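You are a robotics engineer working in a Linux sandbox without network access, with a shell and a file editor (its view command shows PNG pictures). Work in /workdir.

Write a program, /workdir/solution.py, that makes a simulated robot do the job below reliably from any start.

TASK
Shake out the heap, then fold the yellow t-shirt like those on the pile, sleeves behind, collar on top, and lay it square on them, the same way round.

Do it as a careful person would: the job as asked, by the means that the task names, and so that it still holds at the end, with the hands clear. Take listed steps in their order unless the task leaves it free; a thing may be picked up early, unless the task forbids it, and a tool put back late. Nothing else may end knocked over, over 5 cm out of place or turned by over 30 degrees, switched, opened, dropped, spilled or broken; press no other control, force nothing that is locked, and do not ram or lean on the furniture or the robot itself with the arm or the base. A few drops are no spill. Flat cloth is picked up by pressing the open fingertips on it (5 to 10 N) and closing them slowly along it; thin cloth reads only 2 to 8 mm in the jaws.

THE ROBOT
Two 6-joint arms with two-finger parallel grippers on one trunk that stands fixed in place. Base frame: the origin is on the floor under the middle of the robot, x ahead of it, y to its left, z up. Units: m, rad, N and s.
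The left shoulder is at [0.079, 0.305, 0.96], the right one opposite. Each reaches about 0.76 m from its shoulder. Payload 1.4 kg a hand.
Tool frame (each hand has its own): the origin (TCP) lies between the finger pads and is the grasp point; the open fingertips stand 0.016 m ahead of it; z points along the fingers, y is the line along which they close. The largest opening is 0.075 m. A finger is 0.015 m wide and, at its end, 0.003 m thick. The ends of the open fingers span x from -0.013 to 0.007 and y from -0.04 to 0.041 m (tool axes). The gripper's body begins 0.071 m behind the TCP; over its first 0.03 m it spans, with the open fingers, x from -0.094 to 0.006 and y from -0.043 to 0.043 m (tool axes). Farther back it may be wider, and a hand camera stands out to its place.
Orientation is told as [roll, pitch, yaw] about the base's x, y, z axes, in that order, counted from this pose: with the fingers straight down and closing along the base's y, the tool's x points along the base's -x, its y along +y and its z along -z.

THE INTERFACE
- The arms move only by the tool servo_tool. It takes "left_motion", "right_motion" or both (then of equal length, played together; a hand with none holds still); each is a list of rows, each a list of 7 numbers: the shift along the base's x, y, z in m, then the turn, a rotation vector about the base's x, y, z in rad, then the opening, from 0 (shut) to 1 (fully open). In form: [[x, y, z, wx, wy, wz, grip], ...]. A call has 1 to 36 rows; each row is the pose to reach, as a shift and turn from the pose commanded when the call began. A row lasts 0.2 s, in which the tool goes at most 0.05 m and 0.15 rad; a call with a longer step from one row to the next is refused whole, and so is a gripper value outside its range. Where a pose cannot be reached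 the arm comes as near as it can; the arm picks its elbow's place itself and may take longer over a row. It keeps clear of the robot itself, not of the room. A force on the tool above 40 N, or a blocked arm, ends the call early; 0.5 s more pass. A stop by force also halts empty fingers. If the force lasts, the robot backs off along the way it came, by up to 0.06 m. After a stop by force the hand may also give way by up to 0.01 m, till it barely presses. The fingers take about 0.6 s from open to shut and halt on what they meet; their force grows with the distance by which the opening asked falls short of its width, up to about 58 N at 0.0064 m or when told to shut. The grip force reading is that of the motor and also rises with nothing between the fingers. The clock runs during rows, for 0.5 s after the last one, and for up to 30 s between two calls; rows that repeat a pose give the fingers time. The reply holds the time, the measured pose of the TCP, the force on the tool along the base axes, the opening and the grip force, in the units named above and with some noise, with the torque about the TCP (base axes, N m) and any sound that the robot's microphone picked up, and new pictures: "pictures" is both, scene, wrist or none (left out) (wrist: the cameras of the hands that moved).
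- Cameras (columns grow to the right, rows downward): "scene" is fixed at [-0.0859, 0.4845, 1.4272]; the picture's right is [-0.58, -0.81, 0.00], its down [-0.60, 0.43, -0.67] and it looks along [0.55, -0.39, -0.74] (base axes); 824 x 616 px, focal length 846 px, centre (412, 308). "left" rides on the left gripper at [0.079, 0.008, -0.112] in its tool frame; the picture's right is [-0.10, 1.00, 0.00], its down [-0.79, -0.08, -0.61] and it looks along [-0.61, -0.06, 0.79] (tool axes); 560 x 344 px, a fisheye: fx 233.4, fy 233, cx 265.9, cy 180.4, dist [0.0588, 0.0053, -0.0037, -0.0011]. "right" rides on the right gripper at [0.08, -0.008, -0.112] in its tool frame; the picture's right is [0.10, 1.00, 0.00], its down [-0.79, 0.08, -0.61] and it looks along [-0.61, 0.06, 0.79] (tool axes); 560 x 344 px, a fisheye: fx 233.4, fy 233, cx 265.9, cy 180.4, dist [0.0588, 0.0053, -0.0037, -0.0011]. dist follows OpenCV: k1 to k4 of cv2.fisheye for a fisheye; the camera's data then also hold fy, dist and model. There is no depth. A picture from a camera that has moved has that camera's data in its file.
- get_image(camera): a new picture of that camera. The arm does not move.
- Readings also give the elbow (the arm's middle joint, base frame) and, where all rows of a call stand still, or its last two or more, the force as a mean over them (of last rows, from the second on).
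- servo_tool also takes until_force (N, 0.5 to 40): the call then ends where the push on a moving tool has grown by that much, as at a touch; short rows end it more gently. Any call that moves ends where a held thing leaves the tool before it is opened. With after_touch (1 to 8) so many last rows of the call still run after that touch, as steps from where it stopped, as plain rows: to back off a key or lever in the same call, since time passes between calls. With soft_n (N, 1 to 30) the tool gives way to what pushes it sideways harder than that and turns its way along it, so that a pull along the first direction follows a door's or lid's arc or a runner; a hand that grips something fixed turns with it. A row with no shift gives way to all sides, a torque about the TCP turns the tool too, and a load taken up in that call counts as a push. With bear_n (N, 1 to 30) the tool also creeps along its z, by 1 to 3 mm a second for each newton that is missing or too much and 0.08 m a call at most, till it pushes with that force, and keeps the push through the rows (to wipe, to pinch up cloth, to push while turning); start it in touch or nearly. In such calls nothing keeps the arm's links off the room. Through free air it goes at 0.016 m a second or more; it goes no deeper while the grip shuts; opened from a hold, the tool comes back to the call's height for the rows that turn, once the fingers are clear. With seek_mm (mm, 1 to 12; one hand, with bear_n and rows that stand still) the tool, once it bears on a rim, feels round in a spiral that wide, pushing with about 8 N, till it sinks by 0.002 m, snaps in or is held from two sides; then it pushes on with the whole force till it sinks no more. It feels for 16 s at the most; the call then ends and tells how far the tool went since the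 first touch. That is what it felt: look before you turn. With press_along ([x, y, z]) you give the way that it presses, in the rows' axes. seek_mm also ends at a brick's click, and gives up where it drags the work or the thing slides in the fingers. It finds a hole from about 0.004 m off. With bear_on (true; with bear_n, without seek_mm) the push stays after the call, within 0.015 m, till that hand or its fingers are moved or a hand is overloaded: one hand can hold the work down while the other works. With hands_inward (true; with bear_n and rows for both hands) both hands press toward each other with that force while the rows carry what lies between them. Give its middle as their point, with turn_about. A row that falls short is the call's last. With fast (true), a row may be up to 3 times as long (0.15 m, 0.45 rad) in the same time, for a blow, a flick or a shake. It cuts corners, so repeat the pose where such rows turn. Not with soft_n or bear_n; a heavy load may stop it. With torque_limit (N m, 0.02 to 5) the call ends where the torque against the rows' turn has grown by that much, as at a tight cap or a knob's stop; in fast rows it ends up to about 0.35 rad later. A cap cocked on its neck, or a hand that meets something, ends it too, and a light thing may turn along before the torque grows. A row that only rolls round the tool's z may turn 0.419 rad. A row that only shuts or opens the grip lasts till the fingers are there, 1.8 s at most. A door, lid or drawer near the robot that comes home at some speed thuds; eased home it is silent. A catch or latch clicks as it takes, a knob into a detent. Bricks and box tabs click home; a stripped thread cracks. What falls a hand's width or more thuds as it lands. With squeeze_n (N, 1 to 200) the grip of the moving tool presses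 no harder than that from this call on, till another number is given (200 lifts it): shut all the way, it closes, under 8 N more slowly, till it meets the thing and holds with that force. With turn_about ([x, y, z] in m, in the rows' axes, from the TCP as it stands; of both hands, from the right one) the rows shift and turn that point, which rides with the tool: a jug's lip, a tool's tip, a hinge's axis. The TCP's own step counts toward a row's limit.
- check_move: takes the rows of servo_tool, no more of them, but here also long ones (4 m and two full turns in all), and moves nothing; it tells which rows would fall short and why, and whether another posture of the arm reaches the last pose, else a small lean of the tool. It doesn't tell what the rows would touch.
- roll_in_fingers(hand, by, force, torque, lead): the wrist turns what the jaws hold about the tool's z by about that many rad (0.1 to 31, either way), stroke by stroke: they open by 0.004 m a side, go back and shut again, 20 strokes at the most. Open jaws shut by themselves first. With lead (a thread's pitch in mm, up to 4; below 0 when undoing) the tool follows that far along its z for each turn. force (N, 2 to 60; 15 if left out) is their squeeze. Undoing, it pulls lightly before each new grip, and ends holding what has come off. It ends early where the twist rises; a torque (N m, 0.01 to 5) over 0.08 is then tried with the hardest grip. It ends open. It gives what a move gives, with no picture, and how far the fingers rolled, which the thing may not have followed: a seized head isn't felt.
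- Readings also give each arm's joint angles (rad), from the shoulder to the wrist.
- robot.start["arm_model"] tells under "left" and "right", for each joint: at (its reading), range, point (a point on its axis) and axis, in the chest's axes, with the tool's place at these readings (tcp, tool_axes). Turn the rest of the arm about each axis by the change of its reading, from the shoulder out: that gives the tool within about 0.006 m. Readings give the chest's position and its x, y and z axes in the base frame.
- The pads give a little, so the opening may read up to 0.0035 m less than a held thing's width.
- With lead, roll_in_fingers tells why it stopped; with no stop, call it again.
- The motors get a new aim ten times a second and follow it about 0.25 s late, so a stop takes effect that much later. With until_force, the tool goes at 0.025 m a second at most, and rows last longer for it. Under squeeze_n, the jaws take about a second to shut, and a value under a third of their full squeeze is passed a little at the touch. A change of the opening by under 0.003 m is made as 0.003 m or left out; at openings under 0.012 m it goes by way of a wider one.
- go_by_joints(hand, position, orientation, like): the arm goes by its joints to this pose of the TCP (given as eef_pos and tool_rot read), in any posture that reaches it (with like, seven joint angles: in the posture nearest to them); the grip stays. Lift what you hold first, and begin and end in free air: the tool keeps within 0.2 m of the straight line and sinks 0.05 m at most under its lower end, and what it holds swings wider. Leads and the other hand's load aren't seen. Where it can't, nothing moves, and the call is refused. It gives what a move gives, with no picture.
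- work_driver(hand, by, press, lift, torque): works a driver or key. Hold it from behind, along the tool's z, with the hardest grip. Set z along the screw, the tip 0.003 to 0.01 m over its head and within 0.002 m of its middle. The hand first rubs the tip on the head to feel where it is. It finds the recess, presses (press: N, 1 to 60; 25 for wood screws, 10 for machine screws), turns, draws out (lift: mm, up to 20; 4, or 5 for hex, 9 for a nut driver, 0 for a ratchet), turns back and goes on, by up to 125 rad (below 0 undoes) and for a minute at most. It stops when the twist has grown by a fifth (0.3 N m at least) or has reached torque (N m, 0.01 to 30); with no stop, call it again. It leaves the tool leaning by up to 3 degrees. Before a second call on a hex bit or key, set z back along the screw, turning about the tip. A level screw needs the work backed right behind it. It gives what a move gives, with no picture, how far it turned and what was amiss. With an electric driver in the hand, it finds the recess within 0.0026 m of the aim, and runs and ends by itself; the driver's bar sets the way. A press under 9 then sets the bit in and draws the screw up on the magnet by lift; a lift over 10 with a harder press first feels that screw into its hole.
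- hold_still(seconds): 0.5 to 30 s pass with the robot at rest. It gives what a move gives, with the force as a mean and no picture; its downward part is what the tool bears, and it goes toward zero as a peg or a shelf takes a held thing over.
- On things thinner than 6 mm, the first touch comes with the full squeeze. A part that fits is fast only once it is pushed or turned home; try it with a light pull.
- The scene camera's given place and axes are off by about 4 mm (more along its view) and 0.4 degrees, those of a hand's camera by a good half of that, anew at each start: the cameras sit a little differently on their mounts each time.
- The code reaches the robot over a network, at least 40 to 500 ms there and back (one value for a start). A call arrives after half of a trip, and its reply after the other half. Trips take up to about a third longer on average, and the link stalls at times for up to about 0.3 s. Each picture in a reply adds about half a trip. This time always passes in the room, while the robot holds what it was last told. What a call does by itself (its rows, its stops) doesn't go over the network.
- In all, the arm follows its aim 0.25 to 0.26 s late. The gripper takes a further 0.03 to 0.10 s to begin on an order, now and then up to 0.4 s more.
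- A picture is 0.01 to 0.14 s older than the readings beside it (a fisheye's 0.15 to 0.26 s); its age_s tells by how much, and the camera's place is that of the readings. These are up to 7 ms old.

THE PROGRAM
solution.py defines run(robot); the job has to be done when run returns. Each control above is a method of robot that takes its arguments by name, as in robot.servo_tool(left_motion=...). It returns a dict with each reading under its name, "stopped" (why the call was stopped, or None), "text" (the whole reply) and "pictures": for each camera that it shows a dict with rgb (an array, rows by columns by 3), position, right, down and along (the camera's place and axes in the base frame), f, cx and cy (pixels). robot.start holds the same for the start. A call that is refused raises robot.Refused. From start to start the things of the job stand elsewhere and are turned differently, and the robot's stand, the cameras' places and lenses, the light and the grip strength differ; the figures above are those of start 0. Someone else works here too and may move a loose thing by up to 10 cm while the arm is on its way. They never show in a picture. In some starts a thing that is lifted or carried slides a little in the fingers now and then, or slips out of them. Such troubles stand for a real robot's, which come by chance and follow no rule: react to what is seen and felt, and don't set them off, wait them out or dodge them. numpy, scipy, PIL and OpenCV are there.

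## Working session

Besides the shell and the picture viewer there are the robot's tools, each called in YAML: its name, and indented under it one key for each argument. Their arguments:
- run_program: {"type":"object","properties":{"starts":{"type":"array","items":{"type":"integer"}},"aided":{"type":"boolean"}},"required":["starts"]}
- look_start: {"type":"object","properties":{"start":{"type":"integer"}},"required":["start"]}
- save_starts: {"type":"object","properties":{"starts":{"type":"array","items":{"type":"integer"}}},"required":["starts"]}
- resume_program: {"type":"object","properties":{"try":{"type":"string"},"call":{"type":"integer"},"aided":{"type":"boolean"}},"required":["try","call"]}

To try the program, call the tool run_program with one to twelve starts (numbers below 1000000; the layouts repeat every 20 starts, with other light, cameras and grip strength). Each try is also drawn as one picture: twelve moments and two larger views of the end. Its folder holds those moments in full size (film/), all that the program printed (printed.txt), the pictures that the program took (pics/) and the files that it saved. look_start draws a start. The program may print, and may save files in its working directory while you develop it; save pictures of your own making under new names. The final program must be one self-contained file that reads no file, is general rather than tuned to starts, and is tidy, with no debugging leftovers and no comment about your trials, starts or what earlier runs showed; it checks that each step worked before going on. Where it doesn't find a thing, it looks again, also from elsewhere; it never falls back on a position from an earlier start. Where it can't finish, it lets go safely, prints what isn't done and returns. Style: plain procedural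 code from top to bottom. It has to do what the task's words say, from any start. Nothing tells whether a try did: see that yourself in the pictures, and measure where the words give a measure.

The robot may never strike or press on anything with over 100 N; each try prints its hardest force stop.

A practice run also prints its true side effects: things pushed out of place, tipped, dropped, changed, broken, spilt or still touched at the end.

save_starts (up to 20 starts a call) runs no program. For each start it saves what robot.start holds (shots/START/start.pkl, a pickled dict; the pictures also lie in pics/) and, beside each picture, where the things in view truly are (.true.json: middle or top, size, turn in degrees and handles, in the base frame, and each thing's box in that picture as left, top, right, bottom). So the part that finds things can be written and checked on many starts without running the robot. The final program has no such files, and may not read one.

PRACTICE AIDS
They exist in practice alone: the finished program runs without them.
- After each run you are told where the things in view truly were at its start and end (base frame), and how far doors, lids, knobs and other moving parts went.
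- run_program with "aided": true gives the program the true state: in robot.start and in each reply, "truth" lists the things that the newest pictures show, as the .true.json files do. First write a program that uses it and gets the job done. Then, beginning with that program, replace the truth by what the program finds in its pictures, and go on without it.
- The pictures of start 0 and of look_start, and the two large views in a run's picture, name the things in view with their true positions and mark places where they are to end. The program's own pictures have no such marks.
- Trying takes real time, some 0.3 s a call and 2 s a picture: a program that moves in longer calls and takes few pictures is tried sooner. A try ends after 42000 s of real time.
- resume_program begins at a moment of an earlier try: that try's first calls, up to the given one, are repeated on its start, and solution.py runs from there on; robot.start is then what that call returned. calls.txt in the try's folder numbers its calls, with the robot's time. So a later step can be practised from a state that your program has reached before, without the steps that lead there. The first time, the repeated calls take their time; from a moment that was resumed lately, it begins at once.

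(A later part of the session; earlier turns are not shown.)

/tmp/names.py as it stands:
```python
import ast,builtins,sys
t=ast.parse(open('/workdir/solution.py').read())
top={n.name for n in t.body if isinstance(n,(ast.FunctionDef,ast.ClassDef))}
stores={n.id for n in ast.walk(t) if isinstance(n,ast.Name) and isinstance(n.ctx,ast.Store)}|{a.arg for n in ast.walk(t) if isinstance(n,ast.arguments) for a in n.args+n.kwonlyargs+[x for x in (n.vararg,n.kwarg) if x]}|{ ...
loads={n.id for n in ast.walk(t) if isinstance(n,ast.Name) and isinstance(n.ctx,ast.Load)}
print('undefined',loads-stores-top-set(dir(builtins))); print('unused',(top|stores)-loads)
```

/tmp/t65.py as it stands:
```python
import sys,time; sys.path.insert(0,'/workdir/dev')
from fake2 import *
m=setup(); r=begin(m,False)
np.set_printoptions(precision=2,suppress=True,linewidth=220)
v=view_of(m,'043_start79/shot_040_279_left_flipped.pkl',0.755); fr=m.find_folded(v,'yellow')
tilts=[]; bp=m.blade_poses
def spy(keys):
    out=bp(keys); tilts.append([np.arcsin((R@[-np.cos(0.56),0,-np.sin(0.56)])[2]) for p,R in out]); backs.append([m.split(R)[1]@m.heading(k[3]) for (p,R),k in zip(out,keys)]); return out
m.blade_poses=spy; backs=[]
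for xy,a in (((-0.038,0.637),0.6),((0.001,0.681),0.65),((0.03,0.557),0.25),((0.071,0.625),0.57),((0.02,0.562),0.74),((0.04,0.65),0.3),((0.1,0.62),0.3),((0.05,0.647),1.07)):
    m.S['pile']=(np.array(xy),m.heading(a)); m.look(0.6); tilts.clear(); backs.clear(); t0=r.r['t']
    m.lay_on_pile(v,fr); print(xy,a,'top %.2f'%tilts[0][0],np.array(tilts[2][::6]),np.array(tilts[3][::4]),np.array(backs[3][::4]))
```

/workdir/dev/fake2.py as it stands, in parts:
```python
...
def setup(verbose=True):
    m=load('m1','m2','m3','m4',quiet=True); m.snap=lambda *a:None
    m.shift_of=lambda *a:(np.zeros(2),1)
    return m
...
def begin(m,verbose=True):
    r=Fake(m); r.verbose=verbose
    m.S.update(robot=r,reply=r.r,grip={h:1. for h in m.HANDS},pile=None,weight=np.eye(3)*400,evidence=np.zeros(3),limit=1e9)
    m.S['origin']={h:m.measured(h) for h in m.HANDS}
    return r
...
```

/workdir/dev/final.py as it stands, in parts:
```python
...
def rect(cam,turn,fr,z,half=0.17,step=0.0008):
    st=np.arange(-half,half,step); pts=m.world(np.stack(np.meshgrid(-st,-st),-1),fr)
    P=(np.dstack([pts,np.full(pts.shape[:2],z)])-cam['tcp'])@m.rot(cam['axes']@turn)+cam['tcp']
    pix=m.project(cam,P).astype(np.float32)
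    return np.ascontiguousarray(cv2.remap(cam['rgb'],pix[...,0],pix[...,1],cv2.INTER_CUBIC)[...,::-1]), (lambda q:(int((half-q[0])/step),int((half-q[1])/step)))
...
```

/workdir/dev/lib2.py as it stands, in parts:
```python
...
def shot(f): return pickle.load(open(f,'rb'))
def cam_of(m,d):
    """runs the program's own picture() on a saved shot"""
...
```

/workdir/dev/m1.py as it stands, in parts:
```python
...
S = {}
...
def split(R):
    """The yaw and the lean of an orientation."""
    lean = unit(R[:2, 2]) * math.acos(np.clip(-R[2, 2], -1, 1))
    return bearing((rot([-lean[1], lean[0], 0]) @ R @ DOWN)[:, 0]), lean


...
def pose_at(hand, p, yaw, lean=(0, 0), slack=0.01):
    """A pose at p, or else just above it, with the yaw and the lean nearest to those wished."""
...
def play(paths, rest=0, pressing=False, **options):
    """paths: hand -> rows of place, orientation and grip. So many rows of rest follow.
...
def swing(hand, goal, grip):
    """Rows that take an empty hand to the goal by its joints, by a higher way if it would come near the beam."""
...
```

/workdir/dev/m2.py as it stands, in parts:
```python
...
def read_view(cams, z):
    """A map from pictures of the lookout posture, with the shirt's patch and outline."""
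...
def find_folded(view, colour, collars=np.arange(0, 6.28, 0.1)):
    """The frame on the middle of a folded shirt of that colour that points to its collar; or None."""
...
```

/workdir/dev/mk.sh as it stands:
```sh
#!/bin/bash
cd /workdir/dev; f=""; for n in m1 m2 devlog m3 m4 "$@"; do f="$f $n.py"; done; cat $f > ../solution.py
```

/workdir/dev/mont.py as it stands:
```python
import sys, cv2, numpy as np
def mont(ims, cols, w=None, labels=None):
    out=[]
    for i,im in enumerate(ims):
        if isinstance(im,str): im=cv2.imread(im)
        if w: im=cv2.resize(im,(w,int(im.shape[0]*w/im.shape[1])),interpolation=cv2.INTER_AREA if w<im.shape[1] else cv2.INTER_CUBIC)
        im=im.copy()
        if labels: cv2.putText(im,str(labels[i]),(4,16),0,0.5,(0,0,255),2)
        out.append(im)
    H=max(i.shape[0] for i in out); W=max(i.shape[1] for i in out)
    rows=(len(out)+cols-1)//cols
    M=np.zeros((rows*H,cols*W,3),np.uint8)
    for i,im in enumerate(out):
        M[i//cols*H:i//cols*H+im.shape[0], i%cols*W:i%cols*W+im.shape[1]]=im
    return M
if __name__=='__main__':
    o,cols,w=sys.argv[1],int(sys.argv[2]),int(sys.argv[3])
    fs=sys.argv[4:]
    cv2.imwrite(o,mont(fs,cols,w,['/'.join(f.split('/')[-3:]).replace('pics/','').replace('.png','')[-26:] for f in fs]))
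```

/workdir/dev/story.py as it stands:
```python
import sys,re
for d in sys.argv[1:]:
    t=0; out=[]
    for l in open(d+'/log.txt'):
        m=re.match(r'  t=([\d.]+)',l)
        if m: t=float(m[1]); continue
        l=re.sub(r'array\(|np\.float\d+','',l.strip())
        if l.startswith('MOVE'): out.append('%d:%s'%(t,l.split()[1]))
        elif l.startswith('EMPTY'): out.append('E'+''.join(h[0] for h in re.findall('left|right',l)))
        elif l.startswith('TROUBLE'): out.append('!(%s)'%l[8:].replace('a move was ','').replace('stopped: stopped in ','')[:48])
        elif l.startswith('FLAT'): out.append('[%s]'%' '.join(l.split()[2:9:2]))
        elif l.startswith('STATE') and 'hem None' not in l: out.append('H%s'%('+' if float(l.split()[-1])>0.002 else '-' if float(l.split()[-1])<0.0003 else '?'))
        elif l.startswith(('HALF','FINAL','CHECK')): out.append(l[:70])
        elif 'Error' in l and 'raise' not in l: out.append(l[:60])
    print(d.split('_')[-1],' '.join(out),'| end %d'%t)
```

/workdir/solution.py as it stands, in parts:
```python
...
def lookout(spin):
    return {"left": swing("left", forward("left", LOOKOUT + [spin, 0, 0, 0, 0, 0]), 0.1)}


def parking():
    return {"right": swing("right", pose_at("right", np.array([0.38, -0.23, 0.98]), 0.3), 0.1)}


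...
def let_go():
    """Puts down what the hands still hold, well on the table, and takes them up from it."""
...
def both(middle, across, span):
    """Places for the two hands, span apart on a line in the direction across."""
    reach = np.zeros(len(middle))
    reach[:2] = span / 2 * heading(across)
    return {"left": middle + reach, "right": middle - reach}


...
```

View /workdir/view/a.png

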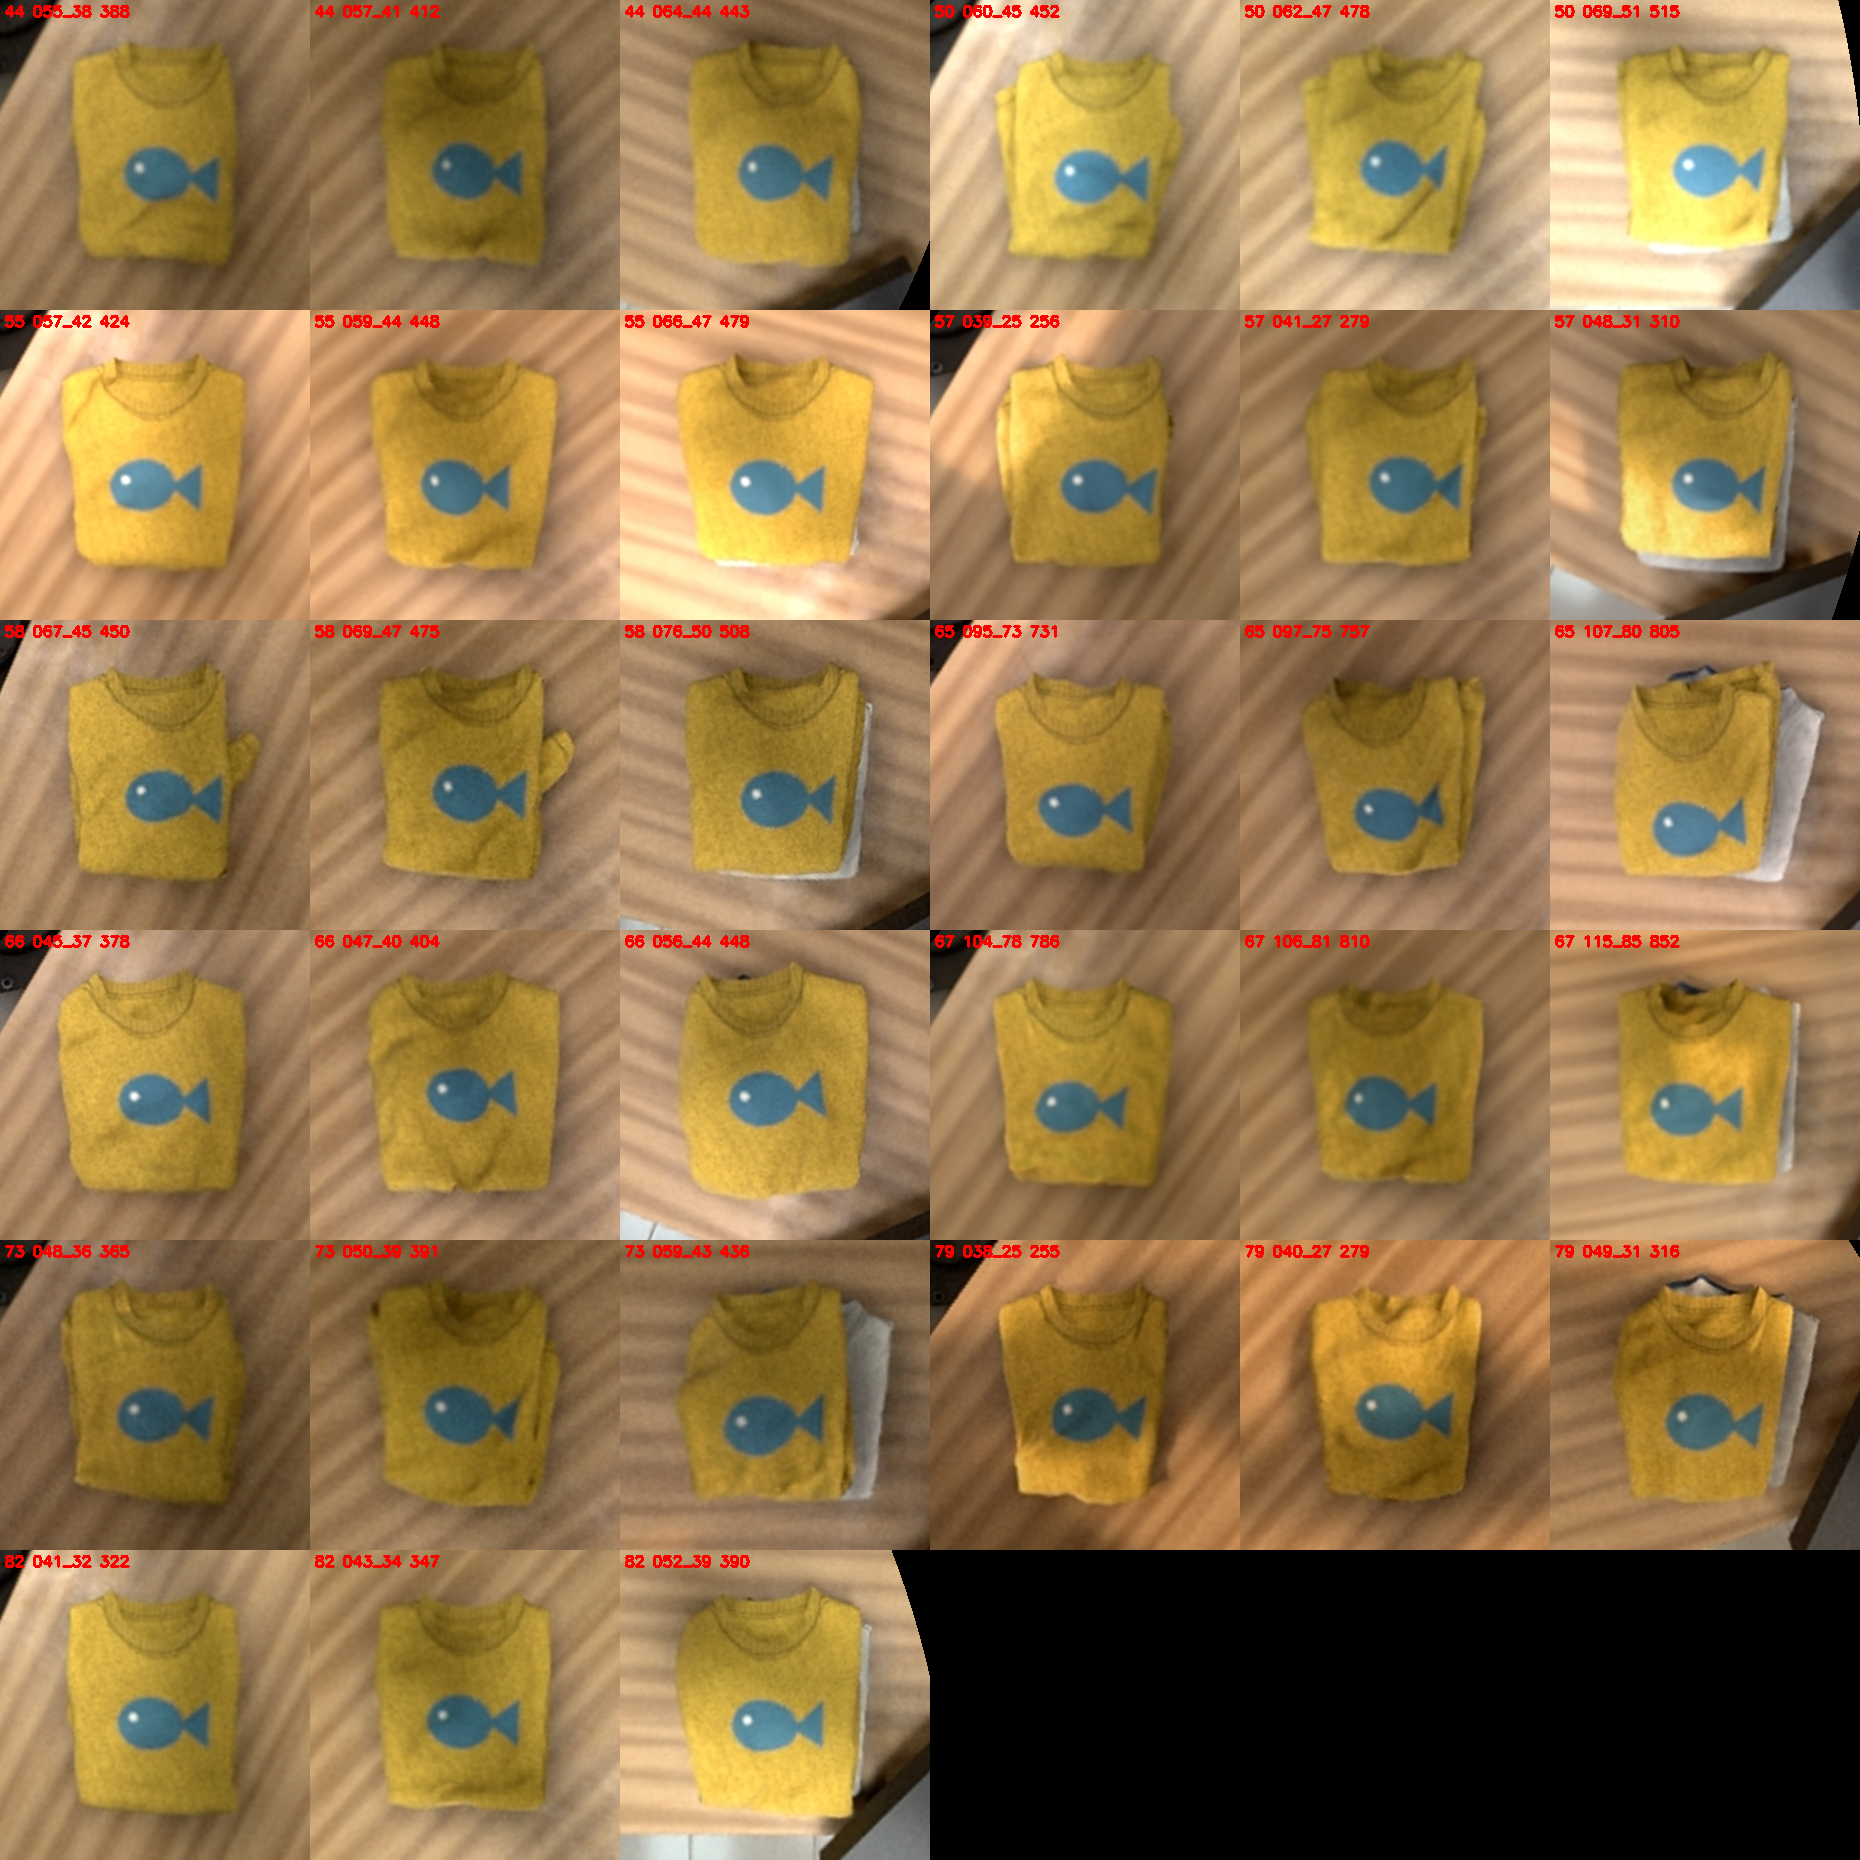

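```bash
cd /workdir; sed -i 's/^TIME_LIMIT = .*/TIME_LIMIT = 520/' dev/m1.py; dev/mk.sh; python3 /tmp/names.py; python3 /tmp/t65.py 2>&1 | tail -5 | cut -c1-200; python3 - <<'EOF'
import sys; sys.path.insert(0,'/workdir/dev')
from fake2 import *
m=setup()
for hands in (['left'],['right'],['left','right']):
    r=begin(m,False); m.play({**m.lookout(0),**m.parking()})
    tops=m.both(np.array([0.659,0.139,1.23]),1.18,0.275)
    m.play({h:m.swing(h,m.pose_at(h,tops[h],0.3),0) for h in m.HANDS})
    for h in m.HANDS:
        if h not in hands: r.r[h+'_opening']=0.0; m.S['reply'][h+'_opening']=0.0
    r.verbose=True; print(hands); m.let_go()
EOF
grep -n "truth" solution.py | grep -v "#DEV"
```

```text
undefined set()
unused {'run', '_'}
(0.071, 0.625) 0.57 top 0.04 [ 0.    0.   -0.    0.    0.01] [ 0.02  0.    0.02  0.02  0.   -0.   -0.  ] [0.72 0.7  0.54 0.41 0.36 0.36 0.36]
(0.02, 0.562) 0.74 top -0.00 [ 0. -0.  0. -0. -0.  0.] [-0. -0. -0. -0. -0. -0. -0.] [0.61 0.5  0.43 0.36 0.36 0.36 0.36]
(0.04, 0.65) 0.3 top 0.21 [-0.   -0.    0.01  0.07  0.15] [0.21 0.22 0.24 0.21 0.16 0.09 0.02] [0.63 0.52 0.43 0.4  0.38 0.33 0.3 ]
(0.1, 0.62) 0.3 top 0.10 [ 0.   -0.    0.    0.05] [ 0.08  0.09  0.11  0.09  0.05  0.   -0.  ] [0.72 0.6  0.5  0.41 0.36 0.36 0.36]
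(0.05, 0.647) 1.07 top -0.00 [ 0. -0.  0. -0.  0. -0. -0.] [-0. -0. -0. -0. -0. -0. -0.] [0.43 0.36 0.36 0.36 0.36 0.36 0.36]
['left']
  t=9.5 n=10 r [ 0.554 -0.026  1.315] y0.3 l[1.3 1. ] near 0.202 
  t=12.6 n=12 r [ 0.38 -0.23  0.98] y0.3 l[0. 0.] near 0.264 
  t=14.9 n=8 l [0.44  0.28  1.146] y0.3 l[0.8 0. ] near 0.388 
  t=17.4 n=9 l [0.44 0.28 0.79] y0.3 l[0. 0.] near 0.377 
  t=19.5 n=7 l [0.44  0.28  0.895] y0.3 l[0. 0.] near 0.385 
['right']
  t=9.5 n=10 l [0.646 0.266 1.308] y0.3 l[1.6 0. ] near 0.182 
  t=13.4 n=16 l [0.328 0.54  1.251] y2.7 l[0.6 0.6] near 0.203 
  t=15.7 n=8 r [0.44  0.15  1.105] y0.3 l[0.8 0.6] near 0.267 
  t=18.0 n=8 r [0.44 0.15 0.79] y0.3 l[0.3 0.3] near 0.267 
  t=20.1 n=7 r [0.427 0.137 0.908] y0.3 l[0.3 0.4] near 0.277 
['left', 'right']
  t=9.1 n=8 l [0.492 0.407 1.143] y0.3 l[0.8 0. ] r [0.388 0.153 1.143] y0.3 l[0.8 0.6] near 0.181 
  t=11.6 n=9 l [0.492 0.407 0.79 ] y0.3 l[0. 0.] r [0.388 0.153 0.79 ] y0.3 l[0.2 0.2] near 0.149 
  t=13.7 n=7 l [0.492 0.407 0.895] y0.3 l[0. 0.] r [0.379 0.144 0.906] y0.3 l[0.2 0.3] near 0.149 
```

run_program:
  starts: [101,102,103,105,107,108,112,113,119,100,106,114]

```text
start 101: the program ran to its end; ended at 741 s after 403 calls; force stops 0; side effects: none; picture: runs/048_start101/film.png
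truly, at the start (base frame, m): yellow t-shirt middle [0.314, 0.372, 0.767], its own corners (two of the hem, then the upper outer ends) [[0.301, 0.428, 0.742], [0.244, 0.367, 0.742], [0.228, 0.327, 0.741], [0.363, 0.45, 0.741]], the middle of its top edge [0.335, 0.27, 0.749], 20% lying open; folded white t-shirt middle [0.046, 0.622, 0.771], turned -60.0 degrees; folded blue t-shirt middle [0.053, 0.629, 0.75], turned -62.0 degrees
truly, at the end (base frame, m): yellow t-shirt middle [0.01, 0.611, 0.796], its own corners (two of the hem, then the upper outer ends) [[0.022, 0.68, 0.783], [0.107, 0.566, 0.785], [0.067, 0.633, 0.783], [0.047, 0.669, 0.783]], the middle of its top edge [0.096, 0.699, 0.783], 31% lying open
While shaking out: an arm fell short of its goal
While letting go: an arm fell short of its goal
While letting go: a move was stopped: stopped in row 4 (left hand): the arm was blocked (forearm on the other arm); the commanded pose is now the measured one
While letting go: an arm fell short of its goal
While shaking out: an arm fell short of its goal
The shirt does not lie neatly on the pile.

start 102: the program ran to its end; ended at 561 s after 308 calls; force stops 0; side effects: none; picture: runs/048_start102/film.png
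truly, at the start (base frame, m): yellow t-shirt middle [0.328, 0.35, 0.767], its own corners (two of the hem, then the upper outer ends) [[0.383, 0.334, 0.742], [0.359, 0.414, 0.742], [0.332, 0.448, 0.741], [0.371, 0.269, 0.741]], the middle of its top edge [0.229, 0.383, 0.749], 20% lying open; folded white t-shirt middle [0.011, 0.572, 0.771], turned -47.0 degrees; folded blue t-shirt middle [0.017, 0.58, 0.75], turned -50.0 degrees
truly, at the end (base frame, m): yellow t-shirt middle [-0.007, 0.583, 0.794], its own corners (two of the hem, then the upper outer ends) [[0.005, 0.641, 0.785], [0.089, 0.583, 0.788], [0.036, 0.643, 0.788], [0.049, 0.639, 0.782]], the middle of its top edge [0.08, 0.669, 0.781], 31% lying open
The shirt does not lie neatly on the pile.

start 103: the program ran to its end; ended at 411 s after 205 calls; force stops 0; side effects: none; picture: runs/048_start103/film.png
truly, at the start (base frame, m): yellow t-shirt middle [0.314, 0.372, 0.767], its own corners (two of the hem, then the upper outer ends) [[0.3, 0.427, 0.742], [0.244, 0.367, 0.742], [0.228, 0.326, 0.741], [0.362, 0.45, 0.741]], the middle of its top edge [0.336, 0.27, 0.749], 20% lying open
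truly, at the end (base frame, m): yellow t-shirt middle [-0.012, 0.599, 0.797], its own corners (two of the hem, then the upper outer ends) [[0.037, 0.676, 0.788], [0.116, 0.65, 0.789], [-0.006, 0.589, 0.807], [-0.019, 0.644, 0.792]], the middle of its top edge [0.07, 0.645, 0.809], 25% lying open

start 105: the program ran to its end; ended at 607 s after 315 calls; force stops 0; side effects: none; picture: runs/048_start105/film.png
truly, at the start (base frame, m): yellow t-shirt middle [0.315, 0.372, 0.767], its own corners (two of the hem, then the upper outer ends) [[0.305, 0.428, 0.742], [0.244, 0.371, 0.742], [0.226, 0.332, 0.741], [0.368, 0.447, 0.741]], the middle of its top edge [0.33, 0.269, 0.749], 21% lying open
truly, at the end (base frame, m): yellow t-shirt middle [-0.037, 0.605, 0.795], its own corners (two of the hem, then the upper outer ends) [[0.001, 0.696, 0.786], [0.059, 0.608, 0.783], [0.005, 0.65, 0.79], [0.007, 0.622, 0.792]], the middle of its top edge [0.049, 0.686, 0.783], 30% lying open
The shirt does not lie neatly on the pile.

start 107: the program ran to its end; ended at 513 s after 283 calls; force stops 0; side effects: none; picture: runs/048_start107/film.png
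truly, at the start (base frame, m): yellow t-shirt middle [0.326, 0.366, 0.767], its own corners (two of the hem, then the upper outer ends) [[0.362, 0.411, 0.742], [0.279, 0.419, 0.742], [0.237, 0.408, 0.741], [0.417, 0.376, 0.741]], the middle of its top edge [0.258, 0.288, 0.749], 20% lying open; folded white t-shirt middle [0.07, 0.641, 0.771], turned -58.0 degrees; folded blue t-shirt middle [0.078, 0.647, 0.75], turned -60.0 degrees
truly, at the end (base frame, m): yellow t-shirt middle [0.049, 0.635, 0.797], its own corners (two of the hem, then the upper outer ends) [[0.094, 0.675, 0.787], [0.121, 0.651, 0.791], [0.146, 0.665, 0.79], [0.112, 0.665, 0.799]], the middle of its top edge [0.139, 0.708, 0.783], 26% lying open

start 108: the program ran to its end; ended at 543 s after 270 calls; force stops 0; side effects: none; picture: runs/048_start108/film.png
truly, at the start (base frame, m): yellow t-shirt middle [0.31, 0.371, 0.767], its own corners (two of the hem, then the upper outer ends) [[0.281, 0.42, 0.742], [0.244, 0.346, 0.742], [0.24, 0.302, 0.741], [0.333, 0.46, 0.741]], the middle of its top edge [0.36, 0.28, 0.749], 20% lying open; folded white t-shirt middle [0.069, 0.629, 0.771], turned -72.0 degrees; folded blue t-shirt middle [0.073, 0.638, 0.75], turned -75.0 degrees
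truly, at the end (base frame, m): yellow t-shirt middle [0.437, 0.316, 0.752], its own corners (two of the hem, then the upper outer ends) [[0.409, 0.404, 0.766], [0.444, 0.511, 0.742], [0.444, 0.492, 0.768], [0.435, 0.105, 0.77]], the middle of its top edge [0.372, 0.263, 0.746], 41% lying open
A step failed: the fingers got no hold on the shirt
A step failed: the shirt would not lie flat
The shirt is not folded and stacked.

start 112: the program ran to its end; ended at 398 s after 223 calls; force stops 0; side effects: none; picture: runs/048_start112/film.png
truly, at the start (base frame, m): yellow t-shirt middle [0.313, 0.342, 0.767], its own corners (two of the hem, then the upper outer ends) [[0.319, 0.285, 0.742], [0.383, 0.338, 0.742], [0.405, 0.375, 0.741], [0.254, 0.272, 0.741]], the middle of its top edge [0.306, 0.446, 0.749], 20% lying open; folded white t-shirt middle [-0.026, 0.585, 0.771], turned -51.0 degrees
truly, at the end (base frame, m): yellow t-shirt middle [-0.059, 0.57, 0.797], its own corners (two of the hem, then the upper outer ends) [[-0.032, 0.685, 0.787], [0.051, 0.565, 0.783], [-0.019, 0.587, 0.8], [-0.009, 0.577, 0.799]], the middle of its top edge [0.025, 0.649, 0.783], 29% lying open
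The shirt does not lie neatly on the pile.

start 113: the program ran to its end; ended at 526 s after 298 calls; force stops 0; side effects: none; picture: runs/048_start113/film.png
truly, at the start (base frame, m): yellow t-shirt middle [0.317, 0.342, 0.767], its own corners (two of the hem, then the upper outer ends) [[0.339, 0.289, 0.742], [0.386, 0.358, 0.742], [0.396, 0.4, 0.741], [0.281, 0.258, 0.741]], the middle of its top edge [0.281, 0.44, 0.749], 20% lying open
truly, at the end (base frame, m): yellow t-shirt middle [0.464, 0.191, 0.746], its own corners (two of the hem, then the upper outer ends) [[0.209, 0.158, 0.749], [0.362, 0.409, 0.751], [0.581, 0.159, 0.763], [0.523, 0.034, 0.741]], the middle of its top edge [0.655, 0.155, 0.742], 72% lying open
While shaking out: a move was stopped: stopped in row 15 (right hand): the arm was blocked; the commanded pose is now the measured one
While shaking out: an arm fell short of its goal
A step failed: a side would not stay folded
The shirt is not folded and stacked.

start 119: the program ran to its end; ended at 587 s after 275 calls; force stops 0; side effects: none; picture: runs/048_start119/film.png
truly, at the start (base frame, m): yellow t-shirt middle [0.301, 0.362, 0.767], its own corners (two of the hem, then the upper outer ends) [[0.244, 0.369, 0.742], [0.281, 0.294, 0.742], [0.313, 0.265, 0.741], [0.244, 0.434, 0.741]], the middle of its top edge [0.404, 0.346, 0.749], 20% lying open; folded white t-shirt middle [0.042, 0.565, 0.771], turned -75.0 degrees; folded blue t-shirt middle [0.046, 0.573, 0.75], turned -78.0 degrees
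truly, at the end (base frame, m): yellow t-shirt middle [0.429, 0.189, 0.76], its own corners (two of the hem, then the upper outer ends) [[0.352, 0.197, 0.742], [0.35, 0.22, 0.744], [0.38, 0.22, 0.785], [0.372, 0.217, 0.771]], the middle of its top edge [0.326, 0.2, 0.758], 24% lying open
A step failed: the folded shirt does not show its front
The shirt is not folded and stacked.

start 100: the program ran to its end; ended at 321 s after 175 calls; force stops 0; side effects: none; picture: runs/048_start100/film.png
truly, at the start (base frame, m): yellow t-shirt middle [0.317, 0.342, 0.767], its own corners (two of the hem, then the upper outer ends) [[0.336, 0.289, 0.742], [0.386, 0.355, 0.742], [0.398, 0.397, 0.741], [0.277, 0.26, 0.741]], the middle of its top edge [0.285, 0.442, 0.749], 20% lying open; folded white t-shirt middle [0.078, 0.584, 0.771], turned -43.0 degrees; folded blue t-shirt middle [0.082, 0.595, 0.75], turned -46.0 degrees
truly, at the end (base frame, m): yellow t-shirt middle [0.064, 0.579, 0.798], its own corners (two of the hem, then the upper outer ends) [[0.084, 0.652, 0.787], [0.145, 0.59, 0.79], [0.115, 0.563, 0.795], [0.108, 0.616, 0.783]], the middle of its top edge [0.16, 0.661, 0.783], 28% lying open

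start 106: the program ran to its end; ended at 381 s after 194 calls; force stops 0; side effects: none; picture: runs/048_start106/film.png
truly, at the start (base frame, m): yellow t-shirt middle [0.318, 0.343, 0.767], its own corners (two of the hem, then the upper outer ends) [[0.342, 0.291, 0.742], [0.386, 0.361, 0.742], [0.394, 0.404, 0.741], [0.285, 0.257, 0.741]], the middle of its top edge [0.278, 0.439, 0.749], 20% lying open
truly, at the end (base frame, m): yellow t-shirt middle [0.025, 0.633, 0.796], its own corners (two of the hem, then the upper outer ends) [[0.04, 0.716, 0.783], [0.063, 0.711, 0.792], [0.041, 0.686, 0.811], [0.075, 0.708, 0.8]], the middle of its top edge [0.062, 0.739, 0.791], 28% lying open
The shirt does not lie neatly on the pile.

start 114: the program ran to its end; ended at 404 s after 196 calls; force stops 0; side effects: none; picture: runs/048_start114/film.png
truly, at the start (base frame, m): yellow t-shirt middle [0.301, 0.351, 0.767], its own corners (two of the hem, then the upper outer ends) [[0.254, 0.319, 0.742], [0.331, 0.287, 0.742], [0.374, 0.287, 0.741], [0.211, 0.369, 0.741]], the middle of its top edge [0.389, 0.407, 0.749], 20% lying open; folded white t-shirt middle [0.045, 0.658, 0.771], turned -22.0 degrees; folded blue t-shirt middle [0.045, 0.669, 0.75], turned -25.0 degrees
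truly, at the end (base frame, m): yellow t-shirt middle [0.041, 0.659, 0.795], its own corners (two of the hem, then the upper outer ends) [[0.062, 0.748, 0.796], [0.103, 0.736, 0.786], [0.057, 0.733, 0.804], [-0.01, 0.707, 0.797]], the middle of its top edge [0.077, 0.754, 0.789], 27% lying open
```

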